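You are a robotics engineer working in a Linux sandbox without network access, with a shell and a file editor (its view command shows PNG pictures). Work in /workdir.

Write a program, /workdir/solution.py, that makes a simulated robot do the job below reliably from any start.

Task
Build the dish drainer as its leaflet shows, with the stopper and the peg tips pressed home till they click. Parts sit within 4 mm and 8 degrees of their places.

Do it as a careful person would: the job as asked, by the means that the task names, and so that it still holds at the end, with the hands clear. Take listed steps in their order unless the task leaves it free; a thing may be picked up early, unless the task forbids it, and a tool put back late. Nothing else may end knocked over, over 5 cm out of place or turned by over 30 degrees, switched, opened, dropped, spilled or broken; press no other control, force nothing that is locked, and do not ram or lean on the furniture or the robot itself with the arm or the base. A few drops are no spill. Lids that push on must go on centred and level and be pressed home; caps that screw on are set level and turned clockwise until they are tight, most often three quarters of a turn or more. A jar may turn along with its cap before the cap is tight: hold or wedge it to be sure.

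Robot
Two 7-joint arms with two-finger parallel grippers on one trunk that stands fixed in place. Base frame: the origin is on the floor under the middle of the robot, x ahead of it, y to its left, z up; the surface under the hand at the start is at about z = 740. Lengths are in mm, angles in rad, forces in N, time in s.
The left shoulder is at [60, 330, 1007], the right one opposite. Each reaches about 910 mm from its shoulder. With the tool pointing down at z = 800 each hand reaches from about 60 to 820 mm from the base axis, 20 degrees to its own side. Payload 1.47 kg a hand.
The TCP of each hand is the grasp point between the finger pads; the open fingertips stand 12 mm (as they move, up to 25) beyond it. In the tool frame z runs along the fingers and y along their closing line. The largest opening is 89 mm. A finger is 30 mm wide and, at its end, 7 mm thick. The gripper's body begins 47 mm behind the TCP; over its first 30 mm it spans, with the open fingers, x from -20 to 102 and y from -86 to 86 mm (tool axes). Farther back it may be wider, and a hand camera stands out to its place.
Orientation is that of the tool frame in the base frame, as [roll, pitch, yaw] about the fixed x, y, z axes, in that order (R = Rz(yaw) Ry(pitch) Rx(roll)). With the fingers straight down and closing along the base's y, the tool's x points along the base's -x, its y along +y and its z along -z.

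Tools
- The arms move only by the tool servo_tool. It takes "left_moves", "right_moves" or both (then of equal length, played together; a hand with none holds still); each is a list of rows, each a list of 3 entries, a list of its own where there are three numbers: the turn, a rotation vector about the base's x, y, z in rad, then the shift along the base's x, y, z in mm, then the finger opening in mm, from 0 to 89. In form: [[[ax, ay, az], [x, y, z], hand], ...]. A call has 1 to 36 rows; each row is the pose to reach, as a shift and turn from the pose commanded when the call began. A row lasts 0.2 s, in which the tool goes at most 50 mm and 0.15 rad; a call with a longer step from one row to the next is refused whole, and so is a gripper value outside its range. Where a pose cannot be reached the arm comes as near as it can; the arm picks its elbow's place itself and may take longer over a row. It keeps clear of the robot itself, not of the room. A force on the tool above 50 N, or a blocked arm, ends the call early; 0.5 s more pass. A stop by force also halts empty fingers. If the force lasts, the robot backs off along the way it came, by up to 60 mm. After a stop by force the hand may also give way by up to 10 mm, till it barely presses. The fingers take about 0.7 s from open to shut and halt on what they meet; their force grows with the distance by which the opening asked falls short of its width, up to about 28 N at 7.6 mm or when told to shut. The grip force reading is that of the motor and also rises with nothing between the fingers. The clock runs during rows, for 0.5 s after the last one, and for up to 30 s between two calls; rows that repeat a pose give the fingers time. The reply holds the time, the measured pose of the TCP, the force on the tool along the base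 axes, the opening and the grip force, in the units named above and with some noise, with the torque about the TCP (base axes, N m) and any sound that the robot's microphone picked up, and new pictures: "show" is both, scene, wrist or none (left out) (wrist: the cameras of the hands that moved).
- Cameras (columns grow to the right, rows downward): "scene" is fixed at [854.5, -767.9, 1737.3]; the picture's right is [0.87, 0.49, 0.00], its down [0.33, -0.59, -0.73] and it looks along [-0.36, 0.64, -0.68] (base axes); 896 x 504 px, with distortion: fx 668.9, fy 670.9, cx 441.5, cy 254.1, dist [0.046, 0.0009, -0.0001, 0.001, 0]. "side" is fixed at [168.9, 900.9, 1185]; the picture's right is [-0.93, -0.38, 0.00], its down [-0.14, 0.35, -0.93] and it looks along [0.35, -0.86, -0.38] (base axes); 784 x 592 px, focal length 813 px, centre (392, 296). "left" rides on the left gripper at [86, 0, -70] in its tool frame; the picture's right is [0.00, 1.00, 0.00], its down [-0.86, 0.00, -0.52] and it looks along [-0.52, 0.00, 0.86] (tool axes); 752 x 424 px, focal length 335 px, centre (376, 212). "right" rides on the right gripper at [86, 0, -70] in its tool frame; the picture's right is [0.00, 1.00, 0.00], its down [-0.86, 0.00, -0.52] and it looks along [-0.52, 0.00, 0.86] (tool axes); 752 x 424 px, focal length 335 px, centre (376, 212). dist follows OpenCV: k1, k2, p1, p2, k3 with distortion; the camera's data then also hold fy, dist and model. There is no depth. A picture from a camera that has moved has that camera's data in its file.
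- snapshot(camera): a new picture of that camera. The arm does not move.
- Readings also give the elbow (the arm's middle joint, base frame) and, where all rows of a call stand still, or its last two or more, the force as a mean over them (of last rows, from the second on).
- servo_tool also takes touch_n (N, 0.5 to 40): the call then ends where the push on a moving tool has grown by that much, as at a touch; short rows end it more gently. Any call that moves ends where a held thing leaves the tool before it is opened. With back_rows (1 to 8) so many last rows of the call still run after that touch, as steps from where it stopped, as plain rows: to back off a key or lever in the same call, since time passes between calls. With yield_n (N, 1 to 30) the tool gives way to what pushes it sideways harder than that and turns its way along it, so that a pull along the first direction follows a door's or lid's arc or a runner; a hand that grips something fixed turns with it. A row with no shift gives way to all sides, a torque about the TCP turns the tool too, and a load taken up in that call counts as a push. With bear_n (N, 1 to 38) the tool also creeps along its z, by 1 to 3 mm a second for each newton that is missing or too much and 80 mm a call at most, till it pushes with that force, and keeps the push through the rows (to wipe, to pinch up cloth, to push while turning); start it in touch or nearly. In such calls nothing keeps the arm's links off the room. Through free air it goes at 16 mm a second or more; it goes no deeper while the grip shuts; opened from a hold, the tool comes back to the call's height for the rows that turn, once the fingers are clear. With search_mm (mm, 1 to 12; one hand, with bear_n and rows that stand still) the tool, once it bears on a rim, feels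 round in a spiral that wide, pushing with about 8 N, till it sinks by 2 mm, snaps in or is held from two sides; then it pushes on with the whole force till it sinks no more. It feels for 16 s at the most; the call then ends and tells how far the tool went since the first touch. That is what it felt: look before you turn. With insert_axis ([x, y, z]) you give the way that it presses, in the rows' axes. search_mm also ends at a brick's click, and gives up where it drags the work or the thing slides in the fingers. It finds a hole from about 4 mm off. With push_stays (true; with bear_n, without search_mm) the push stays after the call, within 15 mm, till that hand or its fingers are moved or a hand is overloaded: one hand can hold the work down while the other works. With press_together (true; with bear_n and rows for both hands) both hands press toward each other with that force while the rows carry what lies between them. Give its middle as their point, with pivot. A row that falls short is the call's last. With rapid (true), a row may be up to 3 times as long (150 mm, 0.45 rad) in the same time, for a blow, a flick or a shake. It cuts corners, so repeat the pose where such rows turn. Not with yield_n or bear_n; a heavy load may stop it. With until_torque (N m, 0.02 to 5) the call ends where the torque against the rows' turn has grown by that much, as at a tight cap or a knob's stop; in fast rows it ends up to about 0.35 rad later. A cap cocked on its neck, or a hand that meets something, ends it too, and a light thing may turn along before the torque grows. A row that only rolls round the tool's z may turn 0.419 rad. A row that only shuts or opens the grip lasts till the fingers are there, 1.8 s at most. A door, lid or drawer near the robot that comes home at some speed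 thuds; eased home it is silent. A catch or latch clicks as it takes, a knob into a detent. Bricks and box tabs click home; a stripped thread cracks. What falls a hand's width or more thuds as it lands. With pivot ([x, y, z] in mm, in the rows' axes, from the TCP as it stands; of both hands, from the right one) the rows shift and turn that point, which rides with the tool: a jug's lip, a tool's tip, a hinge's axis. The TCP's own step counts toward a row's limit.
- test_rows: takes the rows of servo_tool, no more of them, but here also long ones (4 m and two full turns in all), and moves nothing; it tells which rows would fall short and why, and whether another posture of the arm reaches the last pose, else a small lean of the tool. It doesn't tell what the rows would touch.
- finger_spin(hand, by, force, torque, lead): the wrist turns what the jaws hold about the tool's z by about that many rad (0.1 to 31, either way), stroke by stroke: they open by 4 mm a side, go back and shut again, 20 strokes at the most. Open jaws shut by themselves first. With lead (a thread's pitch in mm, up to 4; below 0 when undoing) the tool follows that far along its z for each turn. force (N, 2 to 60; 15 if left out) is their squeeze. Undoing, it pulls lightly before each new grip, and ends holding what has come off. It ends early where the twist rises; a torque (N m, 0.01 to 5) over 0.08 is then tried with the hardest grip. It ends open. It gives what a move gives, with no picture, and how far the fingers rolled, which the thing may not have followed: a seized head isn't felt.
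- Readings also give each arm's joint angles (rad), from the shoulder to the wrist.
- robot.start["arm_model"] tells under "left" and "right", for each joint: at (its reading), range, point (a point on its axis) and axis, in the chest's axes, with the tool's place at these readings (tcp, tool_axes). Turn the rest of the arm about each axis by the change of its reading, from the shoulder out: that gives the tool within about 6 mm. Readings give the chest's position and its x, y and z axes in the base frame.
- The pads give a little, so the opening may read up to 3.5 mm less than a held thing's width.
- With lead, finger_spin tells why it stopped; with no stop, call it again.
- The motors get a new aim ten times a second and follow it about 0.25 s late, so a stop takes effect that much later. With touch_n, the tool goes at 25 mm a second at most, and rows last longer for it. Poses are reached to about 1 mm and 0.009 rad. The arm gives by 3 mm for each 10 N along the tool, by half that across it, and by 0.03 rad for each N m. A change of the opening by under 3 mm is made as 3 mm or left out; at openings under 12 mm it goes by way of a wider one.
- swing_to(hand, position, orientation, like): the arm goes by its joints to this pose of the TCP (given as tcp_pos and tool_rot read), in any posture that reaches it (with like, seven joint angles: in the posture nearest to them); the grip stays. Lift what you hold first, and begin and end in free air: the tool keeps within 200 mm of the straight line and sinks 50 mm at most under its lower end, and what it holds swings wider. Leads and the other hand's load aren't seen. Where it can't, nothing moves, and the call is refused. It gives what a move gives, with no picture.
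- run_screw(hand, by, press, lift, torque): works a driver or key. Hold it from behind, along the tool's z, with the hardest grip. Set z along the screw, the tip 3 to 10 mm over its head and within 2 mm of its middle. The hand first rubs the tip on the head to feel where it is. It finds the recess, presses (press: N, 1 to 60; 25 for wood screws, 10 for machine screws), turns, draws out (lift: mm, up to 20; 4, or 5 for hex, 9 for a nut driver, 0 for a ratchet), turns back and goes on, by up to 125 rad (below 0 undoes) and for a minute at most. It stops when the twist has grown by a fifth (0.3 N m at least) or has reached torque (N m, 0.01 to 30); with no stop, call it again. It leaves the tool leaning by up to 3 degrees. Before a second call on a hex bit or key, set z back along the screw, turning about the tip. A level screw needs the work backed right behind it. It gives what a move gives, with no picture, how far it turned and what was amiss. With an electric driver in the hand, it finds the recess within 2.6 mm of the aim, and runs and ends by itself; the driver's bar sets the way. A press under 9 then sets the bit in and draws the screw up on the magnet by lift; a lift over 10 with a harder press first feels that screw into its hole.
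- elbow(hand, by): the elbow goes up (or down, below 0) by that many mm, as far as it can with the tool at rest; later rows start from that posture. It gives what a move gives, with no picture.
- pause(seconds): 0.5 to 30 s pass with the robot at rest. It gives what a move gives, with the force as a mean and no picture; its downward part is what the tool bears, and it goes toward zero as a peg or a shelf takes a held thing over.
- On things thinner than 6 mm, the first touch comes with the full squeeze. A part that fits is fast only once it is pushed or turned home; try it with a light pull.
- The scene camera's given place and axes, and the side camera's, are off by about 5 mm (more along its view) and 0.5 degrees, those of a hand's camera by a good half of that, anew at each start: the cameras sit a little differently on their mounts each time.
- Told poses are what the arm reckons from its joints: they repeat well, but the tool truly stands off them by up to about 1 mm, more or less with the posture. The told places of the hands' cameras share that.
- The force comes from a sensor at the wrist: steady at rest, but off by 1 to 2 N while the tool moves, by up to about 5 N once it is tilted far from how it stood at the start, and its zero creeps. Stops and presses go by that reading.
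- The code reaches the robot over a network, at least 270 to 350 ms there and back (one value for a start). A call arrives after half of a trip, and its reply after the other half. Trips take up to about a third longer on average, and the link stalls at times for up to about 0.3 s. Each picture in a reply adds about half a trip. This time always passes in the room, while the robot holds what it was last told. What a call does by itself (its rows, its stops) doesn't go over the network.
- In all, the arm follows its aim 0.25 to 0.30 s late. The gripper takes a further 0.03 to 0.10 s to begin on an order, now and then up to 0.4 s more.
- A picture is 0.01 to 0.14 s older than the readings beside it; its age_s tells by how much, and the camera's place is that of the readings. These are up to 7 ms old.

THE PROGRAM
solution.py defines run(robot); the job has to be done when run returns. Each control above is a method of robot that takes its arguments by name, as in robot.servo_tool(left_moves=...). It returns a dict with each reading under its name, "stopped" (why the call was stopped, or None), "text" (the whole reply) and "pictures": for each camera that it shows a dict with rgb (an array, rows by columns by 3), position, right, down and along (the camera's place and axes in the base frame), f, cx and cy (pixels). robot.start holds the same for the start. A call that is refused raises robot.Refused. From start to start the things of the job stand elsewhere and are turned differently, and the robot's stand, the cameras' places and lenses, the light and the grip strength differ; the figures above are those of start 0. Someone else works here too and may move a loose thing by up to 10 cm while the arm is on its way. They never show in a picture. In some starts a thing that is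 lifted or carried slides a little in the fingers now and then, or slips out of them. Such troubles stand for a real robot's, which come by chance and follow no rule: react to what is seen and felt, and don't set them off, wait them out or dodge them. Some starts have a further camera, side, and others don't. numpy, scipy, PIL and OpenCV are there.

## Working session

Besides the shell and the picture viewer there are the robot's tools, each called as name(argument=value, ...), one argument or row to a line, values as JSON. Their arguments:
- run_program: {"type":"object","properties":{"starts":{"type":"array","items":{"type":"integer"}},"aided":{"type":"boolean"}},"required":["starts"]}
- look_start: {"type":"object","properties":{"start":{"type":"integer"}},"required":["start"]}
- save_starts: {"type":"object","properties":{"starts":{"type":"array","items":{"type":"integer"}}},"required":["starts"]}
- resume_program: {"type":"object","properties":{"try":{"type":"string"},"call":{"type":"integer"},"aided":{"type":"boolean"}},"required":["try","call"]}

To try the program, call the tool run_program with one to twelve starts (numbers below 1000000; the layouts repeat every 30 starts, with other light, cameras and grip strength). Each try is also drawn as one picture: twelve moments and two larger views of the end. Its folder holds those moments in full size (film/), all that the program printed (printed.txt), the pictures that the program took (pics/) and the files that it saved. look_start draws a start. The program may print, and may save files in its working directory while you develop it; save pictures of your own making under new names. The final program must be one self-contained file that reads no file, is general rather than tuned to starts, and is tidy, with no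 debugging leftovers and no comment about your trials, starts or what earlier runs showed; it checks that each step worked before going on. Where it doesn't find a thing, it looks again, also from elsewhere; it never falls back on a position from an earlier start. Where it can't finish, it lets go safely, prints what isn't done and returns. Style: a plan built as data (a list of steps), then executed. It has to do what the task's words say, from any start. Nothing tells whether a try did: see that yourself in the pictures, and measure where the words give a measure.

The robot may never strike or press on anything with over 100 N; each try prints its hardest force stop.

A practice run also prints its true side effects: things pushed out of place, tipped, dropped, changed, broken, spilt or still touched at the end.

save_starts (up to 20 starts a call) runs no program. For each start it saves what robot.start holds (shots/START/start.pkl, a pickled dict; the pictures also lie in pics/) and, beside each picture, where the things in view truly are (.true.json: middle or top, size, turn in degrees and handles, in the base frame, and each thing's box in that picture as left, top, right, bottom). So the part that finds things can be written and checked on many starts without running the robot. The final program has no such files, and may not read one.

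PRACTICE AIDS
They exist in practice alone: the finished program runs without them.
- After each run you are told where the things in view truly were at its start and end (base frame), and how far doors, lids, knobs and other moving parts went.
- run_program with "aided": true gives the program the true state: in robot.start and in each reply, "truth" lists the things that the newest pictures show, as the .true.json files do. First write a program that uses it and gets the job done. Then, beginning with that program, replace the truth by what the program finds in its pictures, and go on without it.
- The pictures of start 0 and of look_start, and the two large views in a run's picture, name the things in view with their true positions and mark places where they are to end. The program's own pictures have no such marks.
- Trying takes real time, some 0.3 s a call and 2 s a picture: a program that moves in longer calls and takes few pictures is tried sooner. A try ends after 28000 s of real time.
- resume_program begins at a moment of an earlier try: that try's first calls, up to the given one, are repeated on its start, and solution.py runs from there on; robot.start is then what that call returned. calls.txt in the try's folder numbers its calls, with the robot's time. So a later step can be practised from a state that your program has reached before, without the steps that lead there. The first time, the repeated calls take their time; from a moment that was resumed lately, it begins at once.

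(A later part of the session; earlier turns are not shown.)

run_program(
  starts=[14,15,17,19,22],
)

```text
start 14: the program ran to its end; ended at 619 s after 311 calls; force stops 0; side effects: dry tip0 is still touched; picture: runs/020_start14/film.png
truly, at the start (base frame, mm): bamboo rail middle [258.0, 177.0, 750.0], turned -100.0 degrees; bamboo rail middle [261.0, -70.0, 750.0], turned -115.0 degrees; plate hoop middle [372.0, 276.0, 794.0], turned 5.0 degrees; plate hoop middle [408.0, 279.0, 794.0], turned 5.0 degrees; plate hoop middle [444.0, 282.0, 794.0], turned 5.0 degrees; plate hoop middle [480.0, 285.0, 794.0], turned 5.0 degrees; plate hoop middle [516.0, 288.0, 794.0], turned 5.0 degrees; plate hoop middle [552.0, 291.0, 794.0], turned 5.0 degrees; glass peg middle [406.0, -346.0, 801.0], turned 81.0 degrees; glass peg middle [361.0, -339.0, 801.0], turned 81.0 degrees; glass peg middle [317.0, -332.0, 801.0], turned 81.0 degrees; cream cutlery holder middle [474.0, -238.0, 790.0], turned -103.0 degrees; divider middle [449.0, -352.0, 800.0], turned -99.0 degrees; divider middle [494.0, -359.0, 800.0], turned -99.0 degrees; peg tip middle [241.0, -279.0, 750.0], turned -138.0 degrees; peg tip middle [624.0, -191.0, 750.0], turned 58.0 degrees
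truly, at the end (base frame, mm): bamboo rail middle [502.0, 82.0, 755.0], turned -90.0 degrees; bamboo rail middle [286.0, 9.0, 750.0], turned -96.0 degrees; plate hoop middle [372.0, 276.0, 794.0], turned 5.0 degrees; plate hoop middle [408.0, 279.0, 794.0], turned 5.0 degrees; plate hoop middle [444.0, 282.0, 794.0], turned 5.0 degrees; plate hoop middle [480.0, 285.0, 794.0], turned 5.0 degrees; plate hoop middle [516.0, 288.0, 794.0], turned 5.0 degrees; plate hoop middle [552.0, 291.0, 794.0], turned 5.0 degrees; glass peg middle [355.0, -294.0, 746.0], turned -101.0 degrees; glass peg middle [412.0, -191.0, 761.0], turned 50.0 degrees; glass peg middle [524.0, -60.0, 802.0], turned 105.0 degrees; cream cutlery holder middle [479.0, -202.0, 790.0], turned -99.0 degrees; divider middle [449.0, -352.0, 800.0], turned -99.0 degrees; divider middle [494.0, -359.0, 800.0], turned -99.0 degrees; peg tip middle [242.0, -279.0, 896.0], turned -138.0 degrees; peg tip middle [624.0, -191.0, 750.0], turned 58.0 degrees
IndexError('list index out of range') cpu 39.3 calls 311 undone ['stopper i', 'rail 2 on', 'hoop 1 in', 'hoop 2 in'] 5 troubles

start 15: the program ran to its end; ended at 411 s after 191 calls; force stops 0; side effects: dry pot is still touched; picture: runs/020_start15/film.png
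truly, at the start (base frame, mm): bamboo rail middle [358.0, 212.0, 750.0], turned 97.0 degrees; bamboo rail middle [396.0, -132.0, 750.0], turned -87.0 degrees; plate hoop middle [444.0, 230.0, 794.0], turned 4.0 degrees; plate hoop middle [480.0, 233.0, 794.0], turned 4.0 degrees; plate hoop middle [516.0, 236.0, 794.0], turned 4.0 degrees; plate hoop middle [552.0, 238.0, 794.0], turned 4.0 degrees; plate hoop middle [588.0, 241.0, 794.0], turned 4.0 degrees; plate hoop middle [623.0, 244.0, 794.0], turned 4.0 degrees; glass peg middle [552.0, -375.0, 801.0], turned 90.0 degrees; glass peg middle [507.0, -375.0, 801.0], turned 90.0 degrees; glass peg middle [462.0, -375.0, 801.0], turned 90.0 degrees; cream cutlery holder middle [756.0, -309.0, 790.0], turned 163.0 degrees; divider middle [596.0, -375.0, 800.0], turned -90.0 degrees; divider middle [641.0, -375.0, 800.0], turned -90.0 degrees; peg tip middle [402.0, -352.0, 750.0], turned -150.0 degrees; peg tip middle [426.0, -269.0, 750.0], turned 121.0 degrees
truly, at the end (base frame, mm): bamboo rail middle [603.0, 32.0, 755.0], turned 90.0 degrees; bamboo rail middle [425.0, -66.0, 750.0], turned -89.0 degrees; plate hoop middle [444.0, 230.0, 794.0], turned 4.0 degrees; plate hoop middle [480.0, 233.0, 794.0], turned 4.0 degrees; plate hoop middle [516.0, 236.0, 794.0], turned 4.0 degrees; plate hoop middle [552.0, 238.0, 794.0], turned 4.0 degrees; plate hoop middle [588.0, 241.0, 794.0], turned 4.0 degrees; plate hoop middle [623.0, 244.0, 794.0], turned 4.0 degrees; glass peg middle [552.0, -375.0, 801.0], turned 90.0 degrees; glass peg middle [507.0, -375.0, 801.0], turned 90.0 degrees; glass peg middle [462.0, -375.0, 801.0], turned 90.0 degrees; cream cutlery holder middle [755.0, -310.0, 849.0],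 turned 163.0 degrees; divider middle [596.0, -375.0, 800.0], turned -90.0 degrees; divider middle [641.0, -375.0, 800.0], turned -90.0 degrees; peg tip middle [402.0, -352.0, 750.0], turned -150.0 degrees; peg tip middle [426.0, -269.0, 750.0], turned 121.0 degrees
Refused('row 8 steps farther than a row can; nothing moved') cpu 44.4 calls 191 undone ['stopper i', 'rail 2 on', 'hoop 1 in', 'hoop 2 in'] 2 troubles

start 17: the program ran to its end; ended at 746 s after 372 calls; force stops 0; side effects: dry wall0 is still touched; picture: runs/020_start17/film.png
truly, at the start (base frame, mm): bamboo rail middle [350.0, 217.0, 750.0], turned -76.0 degrees; bamboo rail middle [400.0, -33.0, 750.0], turned -81.0 degrees; plate hoop middle [429.0, 353.0, 794.0], turned -2.0 degrees; plate hoop middle [465.0, 352.0, 794.0], turned -2.0 degrees; plate hoop middle [501.0, 351.0, 794.0], turned -2.0 degrees; plate hoop middle [537.0, 350.0, 794.0], turned -2.0 degrees; plate hoop middle [573.0, 349.0, 794.0], turned -2.0 degrees; plate hoop middle [609.0, 348.0, 794.0], turned -2.0 degrees; glass peg middle [555.0, -303.0, 801.0], turned 93.0 degrees; glass peg middle [510.0, -306.0, 801.0], turned 93.0 degrees; glass peg middle [465.0, -308.0, 801.0], turned 93.0 degrees; cream cutlery holder middle [761.0, -225.0, 790.0], turned 3.0 degrees; divider middle [599.0, -301.0, 800.0], turned -87.0 degrees; divider middle [643.0, -299.0, 800.0], turned -87.0 degrees; peg tip middle [334.0, 35.0, 750.0], turned -6.0 degrees; peg tip middle [405.0, -188.0, 750.0], turned -163.0 degrees
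truly, at the end (base frame, mm): bamboo rail middle [602.0, 133.0, 755.0], turned -90.0 degrees; bamboo rail middle [502.0, 132.0, 755.0], turned -90.0 degrees; plate hoop middle [318.0, 435.0, 743.0], turned 168.0 degrees; plate hoop middle [552.0, 202.0, 795.0], turned -90.0 degrees; plate hoop middle [552.0, 176.0, 795.0], turned -90.0 degrees; plate hoop middle [558.0, 253.0, 766.0], turned -65.0 degrees; plate hoop middle [551.0, 147.0, 795.0], turned -90.0 degrees; plate hoop middle [938.0, 325.0, 745.0], turned -121.0 degrees; glass peg middle [555.0, -303.0, 801.0], turned 93.0 degrees; glass peg middle [510.0, -306.0, 801.0], turned 93.0 degrees; glass peg middle [465.0, -308.0, 801.0], turned 93.0 degrees; cream cutlery holder middle [595.0, -75.0, 795.0], turned -90.0 degrees; divider middle [600.0, -302.0, 926.0], turned -87.0 degrees; divider middle [645.0, -299.0, 800.0], turned -87.0 degrees; peg tip middle [334.0, 35.0, 750.0], turned -6.0 degrees; peg tip middle [405.0, -188.0, 750.0], turned -163.0 degrees
IndexError('list index out of range') cpu 52.0 calls 372 undone ['hoop 4 in', 'hoop 5 in', 'hoop 6 in', 'divider 1'] 3 troubles

start 19: the program ran to its end; ended at 355 s after 162 calls; force stops 0; side effects: dry hoop0 is still touched; picture: runs/020_start19/film.png
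truly, at the start (base frame, mm): bamboo rail middle [326.0, 375.0, 750.0], turned 100.0 degrees; bamboo rail middle [322.0, 61.0, 750.0], turned -91.0 degrees; plate hoop middle [419.0, 399.0, 794.0], turned 3.0 degrees; plate hoop middle [455.0, 401.0, 794.0], turned 3.0 degrees; plate hoop middle [491.0, 403.0, 794.0], turned 3.0 degrees; plate hoop middle [526.0, 406.0, 794.0], turned 3.0 degrees; plate hoop middle [562.0, 408.0, 794.0], turned 3.0 degrees; plate hoop middle [598.0, 410.0, 794.0], turned 3.0 degrees; glass peg middle [378.0, -228.0, 801.0], turned 89.0 degrees; glass peg middle [333.0, -227.0, 801.0], turned 89.0 degrees; glass peg middle [288.0, -226.0, 801.0], turned 89.0 degrees; cream cutlery holder middle [519.0, -130.0, 790.0], turned -95.0 degrees; divider middle [422.0, -228.0, 800.0], turned -91.0 degrees; divider middle [467.0, -229.0, 800.0], turned -91.0 degrees; peg tip middle [282.0, 110.0, 750.0], turned -111.0 degrees; peg tip middle [277.0, 164.0, 750.0], turned 61.0 degrees
truly, at the end (base frame, mm): bamboo rail middle [452.0, 183.0, 755.0], turned 90.0 degrees; bamboo rail middle [552.0, 183.0, 755.0], turned -90.0 degrees; plate hoop middle [417.0, 399.0, 873.0], turned 3.0 degrees; plate hoop middle [455.0, 401.0, 794.0], turned 3.0 degrees; plate hoop middle [491.0, 403.0, 794.0], turned 3.0 degrees; plate hoop middle [527.0, 405.0, 794.0], turned 3.0 degrees; plate hoop middle [561.0, 407.0, 794.0], turned 3.0 degrees; plate hoop middle [595.0, 409.0, 794.0], turned 3.0 degrees; glass peg middle [378.0, -228.0, 801.0], turned 89.0 degrees; glass peg middle [333.0, -227.0, 801.0], turned 89.0 degrees; glass peg middle [288.0, -226.0, 801.0], turned 89.0 degrees; cream cutlery holder middle [519.0, -130.0, 790.0], turned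 -95.0 degrees; divider middle [422.0, -228.0, 800.0], turned -91.0 degrees; divider middle [467.0, -229.0, 800.0], turned -91.0 degrees; peg tip middle [282.0, 110.0, 750.0], turned -111.0 degrees; peg tip middle [277.0, 164.0, 750.0], turned 61.0 degrees
Refused('row 1 steps farther than a row can; nothing moved') cpu 36.3 calls 162 undone ['hoop 1 in', 'hoop 2 in', 'hoop 3 in', 'hoop 4 in'] 0 troubles

start 22: the program ran to its end; ended at 320 s after 155 calls; force stops 0; side effects: dry hoop0 is still touched; picture: runs/020_start22/film.png
truly, at the start (base frame, mm): bamboo rail middle [389.0, 219.0, 750.0], turned -94.0 degrees; bamboo rail middle [453.0, 14.0, 750.0], turned -94.0 degrees; plate hoop middle [463.0, 381.0, 794.0], turned -2.0 degrees; plate hoop middle [499.0, 380.0, 794.0], turned -2.0 degrees; plate hoop middle [535.0, 379.0, 794.0], turned -2.0 degrees; plate hoop middle [571.0, 377.0, 794.0], turned -2.0 degrees; plate hoop middle [607.0, 376.0, 794.0], turned -2.0 degrees; plate hoop middle [643.0, 375.0, 794.0], turned -2.0 degrees; glass peg middle [602.0, -225.0, 801.0], turned 90.0 degrees; glass peg middle [557.0, -225.0, 801.0], turned 90.0 degrees; glass peg middle [512.0, -225.0, 801.0], turned 90.0 degrees; cream cutlery holder middle [587.0, -141.0, 790.0], turned -93.0 degrees; divider middle [646.0, -225.0, 800.0], turned -90.0 degrees; divider middle [691.0, -225.0, 800.0], turned -90.0 degrees; peg tip middle [398.0, -117.0, 750.0], turned -130.0 degrees; peg tip middle [586.0, -286.0, 750.0], turned -84.0 degrees
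truly, at the end (base frame, mm): bamboo rail middle [652.0, 182.0, 755.0], turned -90.0 degrees; bamboo rail middle [552.0, 182.0, 755.0], turned -90.0 degrees; plate hoop middle [461.0, 381.0, 898.0], turned -2.0 degrees; plate hoop middle [499.0, 380.0, 794.0], turned -2.0 degrees; plate hoop middle [535.0, 379.0, 794.0], turned -2.0 degrees; plate hoop middle [571.0, 377.0, 794.0], turned -2.0 degrees; plate hoop middle [607.0, 376.0, 794.0], turned -2.0 degrees; plate hoop middle [643.0, 375.0, 794.0], turned -2.0 degrees; glass peg middle [602.0, -225.0, 801.0], turned 90.0 degrees; glass peg middle [557.0, -225.0, 801.0], turned 90.0 degrees; glass peg middle [512.0, -225.0, 801.0], turned 90.0 degrees; cream cutlery holder middle [587.0, -141.0, 790.0], turned -93.0 degrees; divider middle [646.0, -225.0, 800.0], turned -90.0 degrees; divider middle [691.0, -225.0, 800.0], turned -90.0 degrees; peg tip middle [398.0, -117.0, 750.0], turned -130.0 degrees; peg tip middle [391.0, -167.0, 750.0], turned -33.0 degrees
Refused('row 1 steps farther than a row can; nothing moved') cpu 38.1 calls 155 undone ['hoop 1 in', 'hoop 2 in', 'hoop 3 in', 'hoop 4 in'] 0 troubles
```

```bash
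cd /workdir; ls; wc -l src/*.py; cat build.sh; cat src/00_head.py src/10_geometry.py src/20_parts.py
```

```text
ba.py
build.sh
cal1.py
cal2.py
cal3.py
calls.py
data
debug_tail.py
dev.py
ed.py
exp1.py
exp2.py
exp3.py
exp4.py
exp5.py
g1.py
geo.py
jl.py
l1.py
lg.sh
lib.py
mont.py
pics
runs
shots
sm.sh
solution.py
src
start0
t1.py
t10.py
t2.py
t3.py
t4.py
t5.py
t6.py
t7.py
t8.py
t9.py
tune.py
v1.py
view
   20 src/00_head.py
  133 src/10_geometry.py
  255 src/20_parts.py
  289 src/30_vision.py
  186 src/40_hand.py
   28 src/50_plan.py
  166 src/60_room.py
  314 src/70_job.py
 1391 total
#!/bin/bash
cd /workdir; cat src/[0-8]*.py > solution.py
if [ "$1" != final ]; then cat debug_tail.py >> solution.py; fi
if [ -n "$2" ]; then cat $2 >> solution.py; fi
python3 -c "import solution" && wc -l solution.py
"""Builds the dish drainer in the order of its leaflet.

The hand cameras find the parts by matching edge models, and are themselves calibrated
on the tray. PLAN lists the steps. For each, a grasp is chosen that is in reach and clear
of everything, the part is picked up, measured in the fingers together with its place,
pushed home by feel, and looked at once more. Lengths are in mm, angles in rad, forces in N.
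"""
import math
from dataclasses import dataclass, field
from itertools import islice, product

import cv2
import numpy as np
from scipy import fft
from scipy.spatial.transform import Rotation

TABLE_Z = 740.0
DEG = math.pi / 180


# ---------------------------------------------------------------- geometry

UP = np.array([0.0, 0.0, 1.0])


def pose(position=(0, 0, 0), rotation=None):
    """A rigid motion as a 4 x 4 matrix."""
    T = np.eye(4)
    T[:3, 3] = position
    if rotation is not None:
        T[:3, :3] = rotation
    return T


def turn(x=0.0, y=0.0, z=0.0):
    """The pose that turns by a rotation vector."""
    return pose(rotation=Rotation.from_rotvec([x, y, z]).as_matrix())


def shift(x=0.0, y=0.0, z=0.0):
    return pose((x, y, z))


def upright(x, y, z, yaw=0.0):
    return shift(x, y, z) @ turn(z=yaw)


def inverse(T):
    return pose(-T[:3, :3].T @ T[:3, 3], T[:3, :3].T)


def apply(T, points):
    return np.asarray(points, float) @ T[:3, :3].T + T[:3, 3]


def rotvec(T):
    return Rotation.from_matrix(T[:3, :3]).as_rotvec()


def twist(six):
    """The pose of a shift and a rotation vector."""
    return shift(*six[:3]) @ turn(*six[3:])


def untwist(T):
    return np.r_[T[:3, 3], rotvec(T)]


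def yaw_of(T):
    return math.atan2(T[1, 0], T[0, 0])


def lean_of(T):
    return math.acos(min(1.0, max(-1.0, T[2, 2])))


def norm(v):
    return float(np.linalg.norm(v))


def unit(v):
    return v / np.maximum(np.linalg.norm(v, axis=-1, keepdims=True), 1e-9)


def wrap(angle, period=2 * math.pi):
    return (angle + period / 2) % period - period / 2


def circle(radius, z, x=0.0, y=0.0, n=24):
    a = np.arange(n) * 2 * math.pi / n
    return np.c_[x + radius * np.cos(a), y + radius * np.sin(a), np.full(n, float(z))]


def oblong(half_x, half_y, z, corner=0.0, x=0.0, y=0.0):
    """A level rectangle with round corners, anticlockwise from above."""
    points = []
    for k, (sx, sy) in enumerate([(1, 1), (-1, 1), (-1, -1), (1, -1)]):
        for a in (np.linspace(0, 1, 5) if corner else [0.5]):
            a = (k + a) * math.pi / 2
            points.append([x + sx * (half_x - corner) + corner * math.cos(a),
                           y + sy * (half_y - corner) + corner * math.sin(a), z])
    return np.array(points, float)


def lathe(profile, x=0.0, y=0.0):
    return np.vstack([circle(r, z, x, y) for r, z in profile])


class Box:
    """A solid box, for clearances and for what hides what."""

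    def __init__(self, T, half):
        self.T, self.half = T, np.asarray(half, float)

    @staticmethod
    def between(low, high):
        low, high = np.asarray(low, float), np.asarray(high, float)
        return Box(pose((low + high) / 2), np.abs(high - low) / 2)

    @staticmethod
    def along(a, b, half):
        """A square bar from one point to another."""
        way = unit(b - a)
        axis = unit(np.cross(UP, way) + (1e-6, 0, 0))
        return Box(shift(*(a + b) / 2) @ turn(*axis * math.acos(way[2])), (half, half, norm(b - a) / 2))

    def moved(self, T):
        return Box(T @ self.T, self.half)

    def local(self, points):
        return (points - self.T[:3, 3]) @ self.T[:3, :3]

    def distance(self, points):
        """Signed distance of each point from the surface."""
        d = np.abs(self.local(points)) - self.half
        return np.linalg.norm(np.maximum(d, 0), axis=-1) + np.minimum(d.max(axis=-1), 0)

    def hides(self, eye, points, margin=0.0):
        """Which of the points have this box between them and the eye."""
        start = self.local(eye)
        ray = self.local(points) - start
        ray[np.abs(ray) < 1e-9] = 1e-9
        a, b = (-self.half - margin - start) / ray, (self.half + margin - start) / ray
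        enter, leave = np.minimum(a, b).max(axis=-1), np.maximum(a, b).min(axis=-1)
        return (enter < leave) & (leave > 0) & (enter < 1 - (2 + 2 * margin) / np.linalg.norm(ray, axis=-1))

    def skin(self, step):
        """Points spread over the surface."""
        axes = [np.linspace(-h, h, max(2, math.ceil(2 * h / step) + 1)) for h in self.half]
        grid = np.stack(np.meshgrid(*axes), -1).reshape(-1, 3)
        return apply(self.T, grid[(np.abs(grid) > self.half - 1e-6).any(axis=1)])


# ---------------------------------------------------------------- the hand's shape

PAD_HALF = 15.0
FINGERS_DOWN = turn(x=math.pi)


def fingertip(opening):
    """How far the fingertips stand beyond the TCP; they swing on 55 mm links."""
    return math.sqrt(55 ** 2 - (opening / 2 - 9) ** 2) - 30


def finger_boxes(opening):
    tip, side = fingertip(opening), opening / 2
    boxes = []
    for s in (-1, 1):
        boxes += [Box.between((-PAD_HALF, s * side, tip - 38), (PAD_HALF, s * (side + 7), tip)),
                  Box.between((-PAD_HALF, s * (side + 6), tip - 42), (PAD_HALF, s * (side + 13), tip - 7)),
                  Box.between((-PAD_HALF, s * (side + 2), -50), (PAD_HALF, s * (side + 19), tip - 36))]
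    return boxes


def body_boxes(opening):
    tip, side = fingertip(opening), opening / 2
    boxes = [Box.between((-24, -54, -100), (31, 54, -47)), Box.between((-40, -52, -165), (40, 52, -100)),
             Box.between((-58, -20, -124), (-30, 20, -84)), Box.between((35, -8, -126), (88, 8, -88)),
             Box.between((74, -15, -101), (111, 15, -63)), Box.between((-55, -55, -300), (55, 55, -165))]
    for s in (-1, 1):
        boxes += [Box.between((-9, s * side, -88), (9, s * (side + 32), tip - 46)),
                  Box.between((-9, s * side, -88), (9, s * (0.8 * side + 54), 1.8 * tip - 80))]
    return boxes


# ---------------------------------------------------------------- the things

@dataclass
class Edge:
    """An edge that a camera can see.

    style is "outline" (of convex pieces), "rim" (an anticlockwise loop on a face that looks
    towards facing), "line" (an open rim) or "wire". looks lists colours, each with +1 where
    the inside has more of it than the outside and -1 where it has less.
    """
    style: str
    pieces: list
    looks: tuple
    trust: float = 1.0
    radius: float = 0.0
    sunk: bool = False
    facing: tuple = (0, 0, 1)


@dataclass
class Grasp:
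    tool: np.ndarray
    width: float
    opening: float
    floor: float
    cost: float


@dataclass(eq=False)
class Kind:
    """A kind of thing; its frame stands in the middle of its foot. folds is its symmetry about z, 0 if round."""
    name: str
    edges: list
    solids: list
    folds: int
    grasps: list = field(default_factory=list)
    proof: float = 0.45

    def __post_init__(self):
        self.skin = np.vstack([box.T[:3, 3] for box in self.solids] + [box.skin(8) for box in self.solids])
        self.height = self.skin[:, 2].max()
        self.small = np.ptp(self.skin, axis=0).max() < 30

    def turns(self):
        n = self.folds or 24
        return [turn(z=2 * math.pi * k / n) for k in range(n)]


BRIGHT, DARK = (("light", 1),), (("light", -1),)
TEAL, RED, WOOD = (("teal", 1),), (("red", 1),), (("wood", 1),)
PALE = (("light", 1), ("wood", -1), ("light", -0.5))


def block(half_x, half_y, low, high, corner=0.0):
    return np.vstack([oblong(half_x, half_y, z, corner) for z in (low, high)])


def post(half_x, half_y, low, high, x=0.0, y=0.0):
    return Box.between((x - half_x, y - half_y, low), (x + half_x, y + half_y, high))


def walls(half_x, half_y, thick, high):
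    return ([post(thick / 2, half_y, 0, high, x=s * (half_x - thick / 2)) for s in (-1, 1)]
            + [post(half_x, thick / 2, 0, high, y=s * (half_y - thick / 2)) for s in (-1, 1)])


def pinches(floor, width, spare, tilts, x=0.0, heading=0.0, cost=0.0):
    """Grasps about the upright line at x, with the fingers' lowest corner at height floor."""
    grasps = []
    for tilt in tilts:
        side = math.copysign(1, tilt)
        corner = (x - side * (PAD_HALF - 13 * min(abs(tilt) / 45, 1)), 0, floor)
        tool = (turn(z=heading) @ shift(*corner) @ turn(y=-tilt * DEG) @ FINGERS_DOWN
                @ shift(side * PAD_HALF, 0, -fingertip(width)))
        grasps.append(Grasp(tool, width, width + spare, floor, cost + abs(tilt) / (20 if tilt > 0 else 10)))
    return grasps


def hoop_wire(n):
    a = np.linspace(0, math.pi, n)
    return np.vstack([(50, 0, 3), np.c_[50 * np.cos(a), 0 * a, 55.3 + 42.3 * np.sin(a)], (-50, 0, 3)])


def wire_boxes(points, radius):
    return [Box(shift(*(a + b) / 2) @ turn(y=-math.atan2(b[2] - a[2], b[0] - a[0])),
                (norm(b - a) / 2 + 1, radius, radius + 0.5)) for a, b in zip(points, points[1:])]


def printed(points):
    """Points of the leaflet, given across it and up its slope."""
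    return np.array([(u, v * math.cos(60 * DEG), v * math.sin(60 * DEG)) for u, v in points])


FLOOR = 4.8
RAIL_X, RAIL_Y, PIN_X = -67.5, 50.0, 96.0
HOLES = [(k - 2.5) * 29.0 for k in range(6)]
SOCKETS = [(74.5, y) for y in (72.0, 0.0, -72.0)]
DRAIN, SEAT = (140.6, -62.0), (140.5, 42.0)
PINS = [(RAIL_X + x, y) for x in (-PIN_X, PIN_X) for y in (-RAIL_Y, RAIL_Y)]
TILTS = (0, 10, 20, 30, 40, 50, -12, -25)

TRAY = Kind(
    "tray",
    [Edge("outline", [block(180, 110.3, 0, 20.5, 8)], DARK, trust=0.3)]
    + [Edge("outline", [lathe([(4.1, 5), (4.1, 16), (3.3, 18)], *p)], BRIGHT) for p in PINS]
    + [Edge("rim", [circle(6.25, 25.6, *p)], DARK) for p in SOCKETS]
    + [Edge("rim", [circle(10.65, 26.7, *p)], BRIGHT, trust=0.5) for p in SOCKETS]
    + [Edge("rim", [circle(8.95, 10.2, *DRAIN)], DARK), Edge("rim", [circle(13.1, 10.2, *DRAIN)], BRIGHT, trust=0.5),
       Edge("rim", [oblong(32, 57.8, 13.5, 0, *SEAT)], BRIGHT, trust=0.3)],
    walls(180, 110, 5, 21) + [post(180, 110, 0, FLOOR), post(13, 13, 0, 10, *DRAIN), post(32, 58, 0, 13, *SEAT)]
    + [post(4, 4, 0, 19, *p) for p in PINS] + [post(10.5, 10.5, 0, 27, *p) for p in SOCKETS],
    folds=1)

STOPPER = Kind(
    "stopper",
    [Edge("outline", [lathe([(8, 0), (8.7, 5.5)]), lathe([(13, 5.5), (13, 8.6)]), lathe([(7, 8.6), (7, 22), (5.6, 23.4)])], RED)],
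    [post(13, 13, 0, 8.6), post(7, 7, 0, 23.4)],
    folds=0, grasps=pinches(10.5, 14, 14, TILTS))

RAIL = Kind(
    "rail",
    [Edge("outline", [block(105, 10, 0, 20)], WOOD, trust=0.4)]
    + [Edge("rim", [circle(4.3, 20, x)], DARK) for x in (-PIN_X, PIN_X)]
    + [Edge("rim", [circle(3.5, 20, x)], DARK) for x in HOLES],
    [post(105, 10, 0, 20)],
    folds=2, grasps=sum((pinches(4, 20, 14, (0, 15, 30, -15), x=x, cost=abs(x) / 15) for x in (0, -30, 30)), []))

HOOP = Kind(
    "hoop",
    [Edge("wire", [hoop_wire(25)], PALE, radius=3.05)]
    + [Edge("line", [s * circle(1.9, 0, 50)[np.arange(-4, 5)]], PALE, facing=(s, 0, 0)) for s in (-1, 1)],
    wire_boxes(hoop_wire(7), 3),
    folds=2, grasps=pinches(69, 6, 8, (0, 15, 30), x=36), proof=0.4)

HOLDER = Kind(
    "holder",
    [Edge("outline", [np.vstack([block(54, 28, 0, 99.8, 4), oblong(53.4, 27.4, 100.4, 3.4)])], PALE, trust=0.5),
     Edge("rim", [oblong(51.5, 25.3, 100, 2.7)], DARK)]
    + [Edge("rim", [circle(1.75, 4, x + dx, y, n=12)], DARK, sunk=True)
       for x in (-35.3, 0, 35.3) for dx in (-5, 5) for y in (-11.3, 0, 11.3)],
    walls(54, 28, 2.7, 100),
    folds=2, grasps=pinches(70, 56, 18, TILTS)
    + pinches(78, 2.7, 14, (0, 20, 30, 40, 50), heading=math.pi / 2, cost=3.0), proof=0.4)
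for wall_pinch in HOLDER.grasps[len(TILTS):]:
    wall_pinch.tool = shift(x=52.65) @ wall_pinch.tool

DIVIDER = Kind(
    "divider",
    [Edge("outline", [block(24, 1.5, 0, 112)], TEAL)],
    [post(24, 1.5, 0, 112)],
    folds=2, grasps=pinches(90, 3, 13, (0, 15, -12)) + pinches(99, 48, 12, (0, 10, 20, 30, 40), heading=math.pi / 2, cost=2.0))

PEG = Kind(
    "peg",
    [Edge("outline", [lathe([(5, 0), (6, 1), (6, 102)]), lathe([(4.5, 102), (4.5, 114), (3.6, 115)])],
          (("wood", 1), ("light", 1), ("light", -0.5)))],
    [post(6, 6, 0, 115)],
    folds=0, grasps=pinches(70, 12, 14, TILTS), proof=0.4)

TIP = Kind(
    "tip",
    [Edge("outline", [lathe([(9, 0), (9, 15.3), (7.8, 18.5), (5.3, 20.2), (1, 21)])], TEAL)],
    [post(9, 9, 0, 21)],
    folds=0, grasps=pinches(3, 18, 14, TILTS))

RACK_HOLES = [36 * (k - 2.5) for k in range(6)]
HOOP_RACK = Kind(
    "hoop rack",
    [Edge("outline", [block(105, 10, 0, 20) + (0, y, 0) for y in (-50, 50)] + [block(105, 45, 0, 4)], WOOD, trust=0.4)]
    + [Edge("rim", [oblong(105, 10, 20, y=y)], WOOD + BRIGHT, trust=0.4) for y in (-50, 50)]
    + [Edge("rim", [circle(3.5, 20, x, y, n=12)], DARK) for x in RACK_HOLES for y in (-50, 50)],
    [post(105, 10, 0, 20, y=-50), post(105, 10, 0, 20, y=50), post(105, 60, 0, 5)],
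    folds=2)

BLOCK_HOLES, BLOCK_SLOTS = (-90, -45, 0), (44, 89)
PEG_BLOCK = Kind(
    "peg block",
    [Edge("outline", [block(113, 35, 0, 25)], WOOD), Edge("rim", [oblong(113, 35, 25)], WOOD + BRIGHT, trust=0.5)]
    + [Edge("rim", [circle(6.3, 25, x)], DARK, trust=0.5) for x in BLOCK_HOLES],
    [post(113, 35, 0, 25)],
    folds=2)

LEAFLET_FACE = (0, -math.sin(60 * DEG), math.cos(60 * DEG))
LEAFLET = Kind(
    "leaflet",
    [Edge("rim", [printed(p)], DARK, facing=LEAFLET_FACE)
     for p in ([(45, 17.5), (157, 17.5), (157, 86), (45, 86)], [(-197.5, 222), (-129.5, 196), (-106.5, 225), (-171.5, 248)])]
    + [Edge("line", [printed([(-165.5, 52), (-68.5, 18), (-35.5, 55)])], DARK, facing=LEAFLET_FACE)]
    + [Edge("line", [printed([(u, 131), (u + 70, 107), (u + 90, 135)])], DARK, facing=LEAFLET_FACE)
       for u in (-196.5, -95.5, 5.5, 106)],
    [Box(turn(x=60 * DEG) @ shift(0, 150, -4), (212, 158, 6)), post(150, 75, 0, 110, y=140), post(212, 100, 0, 4, y=100)],
    folds=1, proof=0.4)

RACKED = {
    HOOP_RACK: [(HOOP, upright(x, 0, 4, math.pi / 2)) for x in RACK_HOLES],
    PEG_BLOCK: [(PEG, upright(x, 0, 4)) for x in BLOCK_HOLES] + [(DIVIDER, upright(x, 0, 4, math.pi / 2)) for x in BLOCK_SLOTS],
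}


class Thing:
    """A thing in the room. It moves along with its host: a rack, the tray, another part or a hand."""

    def __init__(self, kind, T, host=None):
        self.kind, self.host = kind, host
        self.T = T

    @property
    def T(self):
        return self.host.T @ self.local if self.host else self.local

    @T.setter
    def T(self, T):
        self.local = twist(untwist(inverse(self.host.T) @ T if self.host else T))

    def attach(self, host):
        T, self.host = self.T, host
        self.T = T

    def boxes(self):
        T = self.T
        return [b.moved(T) for b in self.kind.solids]
```

```bash
cd /workdir; cat src/30_vision.py
```

```text
# ---------------------------------------------------------------- vision

COLOURS = {"light": (1 / 3, 1 / 3, 1 / 3), "teal": (-1, 0.55, 0.45), "red": (0.8, -0.5, -0.3), "wood": (0.7, 0.3, -1)}
PIXEL_ERROR = 1.0


def look_up(image, uv, how=cv2.INTER_LINEAR):
    uv = (uv - 0.5).astype(np.float32)
    return cv2.remap(image, uv[..., 0], uv[..., 1], how, borderMode=cv2.BORDER_REPLICATE)


class Camera:
    def __init__(self, T, f, centre):
        self.T, self.f, self.centre = T, f, np.asarray(centre, float)

    def project(self, points):
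        """Pixels and depths of points."""
        q = (points - self.T[:3, 3]) @ self.T[:3, :3]
        return self.centre + self.f * q[..., :2] / np.maximum(q[..., 2:], 1.0), q[..., 2]

    def slopes(self, points):
        """How the pixels change as the points move: n x 2 x 3."""
        uv, depth = self.project(points)
        R = self.T[:3, :3]
        return (self.f * R.T[None, :2] - (uv - self.centre)[..., None] * R[:, 2]) / depth[:, None, None]

    def trace(self, edge, T, step=3.0):
        """Points along an edge as it is seen from here, and their outward normals in the picture."""
        eye, found = self.T[:3, 3], []
        pieces = [apply(T, p) for p in edge.pieces]
        if edge.style in ("rim", "line") and unit(eye - pieces[0].mean(axis=0)) @ T[:3, :3] @ edge.facing < 0.25:
            return np.zeros((0, 3)), np.zeros((0, 2))
        pixels = [self.project(p)[0].astype(np.float32) for p in pieces]
        for k, (points, uv) in enumerate(zip(pieces, pixels)):
            order = cv2.convexHull(uv, returnPoints=False)[:, 0] if edge.style == "outline" else np.arange(len(uv))[::-1]
            if edge.style in ("outline", "rim"):
                order = np.r_[order, order[0]]
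            points, uv = points[order], uv[order]
            depth = np.maximum(self.project(points)[1], 1.0)
            run = np.r_[0, np.cumsum(np.linalg.norm(np.diff(uv, axis=0), axis=1))]
            n = int(np.clip(run[-1] / step, 8, 240))
            at = (np.arange(n) + 0.5) * run[-1] / n
            i = np.clip(np.searchsorted(run, at) - 1, 0, len(run) - 2)
            t = (at - run[i]) / np.maximum(run[i + 1] - run[i], 1e-9)
            t = t * depth[i] / (t * depth[i] + (1 - t) * depth[i + 1])
            X = points[i] + (points[i + 1] - points[i]) * t[:, None]
            normals = unit(uv[i + 1] - uv[i])[:, ::-1] * (1, -1)
            if edge.style == "wire":
                out = unit(np.cross(points[i + 1] - points[i], X - eye)) * edge.radius
                out *= np.sign(((self.project(X + out)[0] - self.project(X)[0]) * normals).sum(axis=1))[:, None]
                X, normals = np.vstack([X + out, X - out]), np.vstack([normals, -normals])
            for other in pixels[:k] + pixels[k + 1:]:
                hull = cv2.convexHull(other)
                keep = np.array([cv2.pointPolygonTest(hull, (u, v), True) < -1 for u, v in self.project(X)[0]], bool)
                X, normals = X[keep], normals[keep]
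            found.append((X, normals))
        return np.vstack([f[0] for f in found]), np.vstack([f[1] for f in found])


class View(Camera):
    """A hand camera's picture. Its place follows the hand's calibration."""

    def __init__(self, hand, picture):
        self.hand, self.tool = hand, hand.T
        self.f, self.centre = picture["f"], np.array([picture["cx"], picture["cy"]])
        self.blinds = [b.moved(hand.T) for b in finger_boxes(hand.opening) + body_boxes(hand.opening)[:1]] + hand.other.boxes()
        rgb = np.asarray(picture["rgb"], np.float32)[..., :3]
        self.size = np.array(rgb.shape[1::-1])
        few = rgb[::4, ::4].reshape(-1, 3)
        grey = few[(np.ptp(few, axis=1) < 0.25 * few.max(axis=1)) & (few.max(axis=1) < 245) & (few.min(axis=1) > 40)]
        self.rgb = rgb * (grey.mean() / grey.mean(axis=0)) if len(grey) > 500 else rgb
        self.cache = {}

    @property
    def T(self):
        return self.tool @ self.hand.mount

    def channel(self, colour):
        """The picture in one colour, and the slope per pixel at which an edge begins to count."""
        if colour not in self.cache:
            image = cv2.GaussianBlur(self.rgb @ np.float32(COLOURS[colour]), (0, 0), 0.7)
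            grain = np.median(np.abs(image[::3, 2:] - image[::3, :-2])) / 2
            self.cache[colour] = image, max(2.5, 5 * float(grain))
        return self.cache[colour]

    def gradient(self, colour, blur, uv):
        """The direction in which a colour grows at these pixels: of length 1 at a clear edge, shorter elsewhere."""
        if (colour, blur) not in self.cache:
            image, least = self.channel(colour)
            dy, dx = np.gradient(cv2.GaussianBlur(image, (0, 0), blur))
            scale = np.sqrt(dx ** 2 + dy ** 2 + (2.5 * least / blur) ** 2)
            self.cache[colour, blur] = np.uint8(np.dstack([dx, dy]) / scale[..., None] * 127 + 128.5)
        return (np.float32(look_up(self.cache[colour, blur], uv)) - 128) / 127

    def sees(self, points, hiding=()):
        uv, depth = self.project(points)
        seen = (depth > 20) & (uv > 4).all(axis=-1) & (uv < self.size - 4).all(axis=-1)
        if seen.any():
            eye, low, high = self.T[:3, 3], uv[seen].min(axis=0), uv[seen].max(axis=0)
            for box in list(hiding) + self.blinds:
                middle, far = self.project(box.T[:3, 3])
                size = norm(box.half) + 2
                spread = 2.5 * self.f * size / max(far - size, 1e-3)
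                if (middle + spread > low).all() and (middle - spread < high).all():
                    seen[seen] = ~box.hides(eye, points[seen], 0.7)
        return seen

    def samples(self, kind, T, hiding):
        """The visible edge points of a thing: (looks, points, normals, trust) for each sort of edge."""
        sorts = {}
        for edge in kind.edges:
            X, normals = self.trace(edge, T)
            sorts.setdefault((edge.looks, edge.sunk), []).append((X, normals, np.full(len(X), edge.trust)))
        found = []
        for (looks, sunk), parts in sorts.items():
            X, normals, trust = (np.concatenate(p) for p in zip(*parts))
            seen = self.sees(X, hiding + [b.moved(T) for b in kind.solids if sunk])
            if seen.any():
                found.append((looks, X[seen], normals[seen], trust[seen]))
        return found

    def nearest_edges(self, looks, points, normals, reach):
        """For each point, how far out along its normal the picture has an edge, and how clear that is (0 to 1)."""
        offsets = np.arange(-reach - 1, reach + 1.1, 0.5)
        lines = self.project(points)[0][:, None] + normals[:, None] * offsets[:, None]
        along = (normals[:, ::-1] * (1, -1))[:, None]
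        slope = 0
        for colour, sign in looks:
            image, least = self.channel(colour)
            profile = sum(look_up(image, lines + k * along, cv2.INTER_CUBIC) for k in (-1, 0, 1)) / 3
            slope = np.maximum(slope, sign * (profile[:, :-2] - profile[:, 2:]) / least)
        left, mid, right, offsets = slope[:, :-2], slope[:, 1:-1], slope[:, 2:], offsets[2:-2]
        peaks = np.where((mid >= left) & (mid > right), mid, 0)
        best = np.arange(len(points)), (peaks * np.exp(-(offsets / reach) ** 2)).argmax(axis=1)
        fine = 0.25 * (left[best] - right[best]) / np.minimum(left[best] - 2 * mid[best] + right[best], -1e-6)
        return offsets[best[1]] + np.clip(fine, -0.3, 0.3), peaks[best] ** 2 / (1 + peaks[best] ** 2)


@dataclass
class Fit:
    """support is the share of the model's edges that the pictures bear out, ends that of the edges that run across them."""
    T: np.ndarray
    support: float = 0.0
    ends: float = 0.0
    count: int = 0

    def proves(self, kind, leniency=1.0):
        return self.count >= 10 and self.support * leniency >= kind.proof


def motion_slopes(slopes, points, frame):
    """How pixels change with a twist of the points in a frame: n x 2 x 6."""
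    g = slopes @ frame[:3, :3]
    return np.concatenate([g, np.cross(apply(inverse(frame), points)[:, None], g)], axis=-1)


def rough_twist(kind, T, views, sigma, frame, hiding):
    """The twist, among many drawn within sigma, that lays the model best on the pictures' edges."""
    sets = []
    for view in views:
        for looks, X, normals, trust in view.samples(kind, T, hiding):
            few = slice(None, None, 1 + len(X) // 150)
            X, normals = X[few], normals[few]
            sets.append((view, looks, view.project(X)[0], motion_slopes(view.slopes(X), X, frame), normals, trust[few]))
    best, random = np.zeros(6), np.random.default_rng(0)
    total = sum(s[5].sum() for s in sets)
    for spread, blur, count in ((1.2, 2.5, 1500), (0.5, 2.5, 400), (0.3, 1.2, 400), (0.12, 1.2, 300)) if sets else ():
        tries = np.vstack([best, best + spread * sigma * random.standard_normal((count, 6))])
        score = -0.006 * ((tries / sigma) ** 2).sum(axis=1)
        for view, looks, uv, J, normals, trust in sets:
            pixels = np.float32(uv) + (np.float32(tries) @ np.float32(J).reshape(-1, 6).T).reshape(len(tries), -1, 2)
            match = 0
            for colour, sign in looks:
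                growth = view.gradient(colour, blur, pixels) * np.float32(-sign * normals)
                match = np.maximum(match, growth[..., 0] + growth[..., 1])
            score += match ** 2 @ trust / total
        best = tries[score.argmax()]
    return best


def fit(kind, T, views, sigma, frame=None, hiding=(), mount_sigma=None):
    """Refine a pose on the pictures' edges; sigma is the doubt about it, as a twist in frame.

    With mount_sigma the camera's place on the hand is refined along with it.
    """
    frame, hiding = T if frame is None else frame, list(hiding)
    hand, mount = views[0].hand, views[0].hand.mount
    doubt = np.maximum(np.r_[sigma, 0.3, np.zeros(6) if mount_sigma is None else mount_sigma], 1e-5)
    x = np.zeros(13)
    if mount_sigma is None:
        x[:6] = rough_twist(kind, T, views, doubt[:6], frame, hiding)
    for reach in (4.0, 3.0, 2.0, 2.0) if mount_sigma is None else (12.0, 9.0, 6.0, 4.0, 3.0, 2.0, 2.0):
        now, rows = frame @ twist(x[:6]) @ inverse(frame) @ T, []
        for view in views:
            for looks, X, normals, trust in view.samples(kind, now, hiding):
                offset, clear = view.nearest_edges(looks, X, normals, reach)
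                slopes = normals[:, None] @ view.slopes(X)
                J = np.c_[motion_slopes(slopes, X, frame @ twist(x[:6]))[:, 0], np.ones(len(X)),
                          -motion_slopes(slopes, X, view.T)[:, 0]]
                rows.append((J, offset - x[6], clear, trust, normals[:, 1] ** 4))
        if not rows:
            return Fit(T)
        J, miss, clear, trust, across = (np.concatenate(r) for r in zip(*rows))
        change = np.zeros(13)
        for scale in np.linspace(reach, max(reach / 4, 0.6), 5):
            weight = trust * clear / (1 + ((miss - J @ change) / scale) ** 2) ** 2 / PIXEL_ERROR ** 2
            change = np.linalg.solve(J.T @ (J * weight[:, None]) + np.diag(doubt ** -2), J.T @ (weight * miss) - x / doubt ** 2)
        x += change
        if mount_sigma is not None:
            hand.mount = mount @ twist(x[7:])
    borne = trust * clear * np.exp(-((miss - J @ change) / 1.5) ** 2)
    return Fit(frame @ twist(x[:6]) @ inverse(frame) @ T, borne.sum() / trust.sum(), borne @ across / (trust @ across + 1e-9), len(miss))


class Survey:
    """Pictures laid onto level planes over a part of the table, to search them for things."""

    def __init__(self, views, low, high, cell=2.5):
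        self.views, self.cell = views, cell
        self.xs, self.ys = np.arange(low[0], high[0], cell), np.arange(low[1], high[1], cell)
        self.shape = tuple(fft.next_fast_len(len(a) + int(230 / cell)) for a in (self.xs, self.ys))
        self.planes, self.spectra = {}, {}

    def plane(self, z):
        """For each view, the homography from cells at height z to pixels, and the cells that it sees."""
        if z not in self.planes:
            X = np.stack(np.broadcast_arrays(self.xs[::3, None], self.ys[::3], z), -1)
            cells = np.array([[0, self.cell, self.xs[0]], [self.cell, 0, self.ys[0]], [0, 0, z], [0, 0, 1]])
            self.planes[z] = []
            for view in self.views:
                lens = np.array([[view.f, 0, view.centre[0] - 0.5], [0, view.f, view.centre[1] - 0.5], [0, 0, 1]])
                self.planes[z].append((view, lens @ inverse(view.T)[:3] @ cells, view.sees(X)))
        return self.planes[z]

    def spectrum(self, colour, z):
        """The spectrum of the edge directions at height z, as complex numbers."""
        if (colour, z) not in self.spectra:
            total, count, size = 0, 0, (len(self.ys), len(self.xs))
            for view, homography, seen in self.plane(z):
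                image, least = view.channel(colour)
                if colour in ("teal", "red"):
                    image = np.maximum(image - 0.35 * view.channel("light")[0], 0) * 2
                flat = cv2.warpPerspective(cv2.GaussianBlur(image, (0, 0), 1.0), homography, size,
                                           flags=cv2.INTER_LINEAR | cv2.WARP_INVERSE_MAP, borderMode=cv2.BORDER_REPLICATE)
                dx, dy = np.gradient(cv2.GaussianBlur(flat, (0, 0), 0.8))
                seen = cv2.resize(np.float32(seen), size) > 0.99
                total = total + seen * (dx + 1j * dy) / np.sqrt(dx ** 2 + dy ** 2 + (2 * least) ** 2)
                count = count + seen
            self.spectra[colour, z] = fft.fft2(np.complex64(total / np.maximum(count, 1)), self.shape)
        return self.spectra[colour, z]

    def search(self, kind, rest=np.eye(4), yaws=None):
        """Yields the likeliest poses of a thing that rests on the table like that, best first."""
        above = Camera(shift(z=600) @ FINGERS_DOWN, 600.0, (0, 0))
        layers = {}
        for edge in kind.edges:
            X, normals = above.trace(edge, rest, step=2.0)
            if edge.sunk or not len(X):
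                continue
            colour, sign = edge.looks[0]
            for (x, y, z), (u, v) in zip(X, normals):
                darker = sign * (u - 1j * v)
                mark = (x + 1j * y + 1.2 * darker, -darker / math.sqrt(len(X)))
                layers.setdefault((colour, TABLE_Z + 10 * round(z / 10)), []).append(mark)
        layers = {key: np.array(marks).T for key, marks in layers.items()}
        weight = sum(np.abs(marks[1]).sum() for marks in layers.values())
        size = max(np.abs(marks[0]).max() for marks in layers.values())
        standing = lean_of(rest) < 0.1
        if yaws is None:
            span = 2 * math.pi / (max(kind.folds, 1) if standing else 1)
            yaws = [0.0] if standing and not kind.folds else np.arange(0, span, min(2 * self.cell / size, 0.3))
        best = np.zeros((len(self.xs), len(self.ys)), np.float32)
        best_yaw = np.zeros_like(best)
        for yaw in yaws:
            product = 0
            for key, marks in layers.items():
                where, normals = marks * np.exp(1j * yaw)
                stencil = np.zeros(self.shape, np.complex64)
                np.add.at(stencil, (np.rint(where.real / self.cell).astype(int), np.rint(where.imag / self.cell).astype(int)), normals)
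                product = product + self.spectrum(*key) * fft.fft2(stencil).conj()
            score = fft.ifft2(product).real[:best.shape[0], :best.shape[1]] / weight
            best_yaw[score > best] = yaw
            best = np.maximum(best, score)
        while best.max() > 0.15:
            i, j = np.unravel_index(best.argmax(), best.shape)
            yield upright(self.xs[i], self.ys[j], TABLE_Z, float(best_yaw[i, j])) @ rest
            best[np.hypot(self.xs[:, None] - self.xs[i], self.ys - self.ys[j]) < max(16, min(size / 2, 25))] = 0
```

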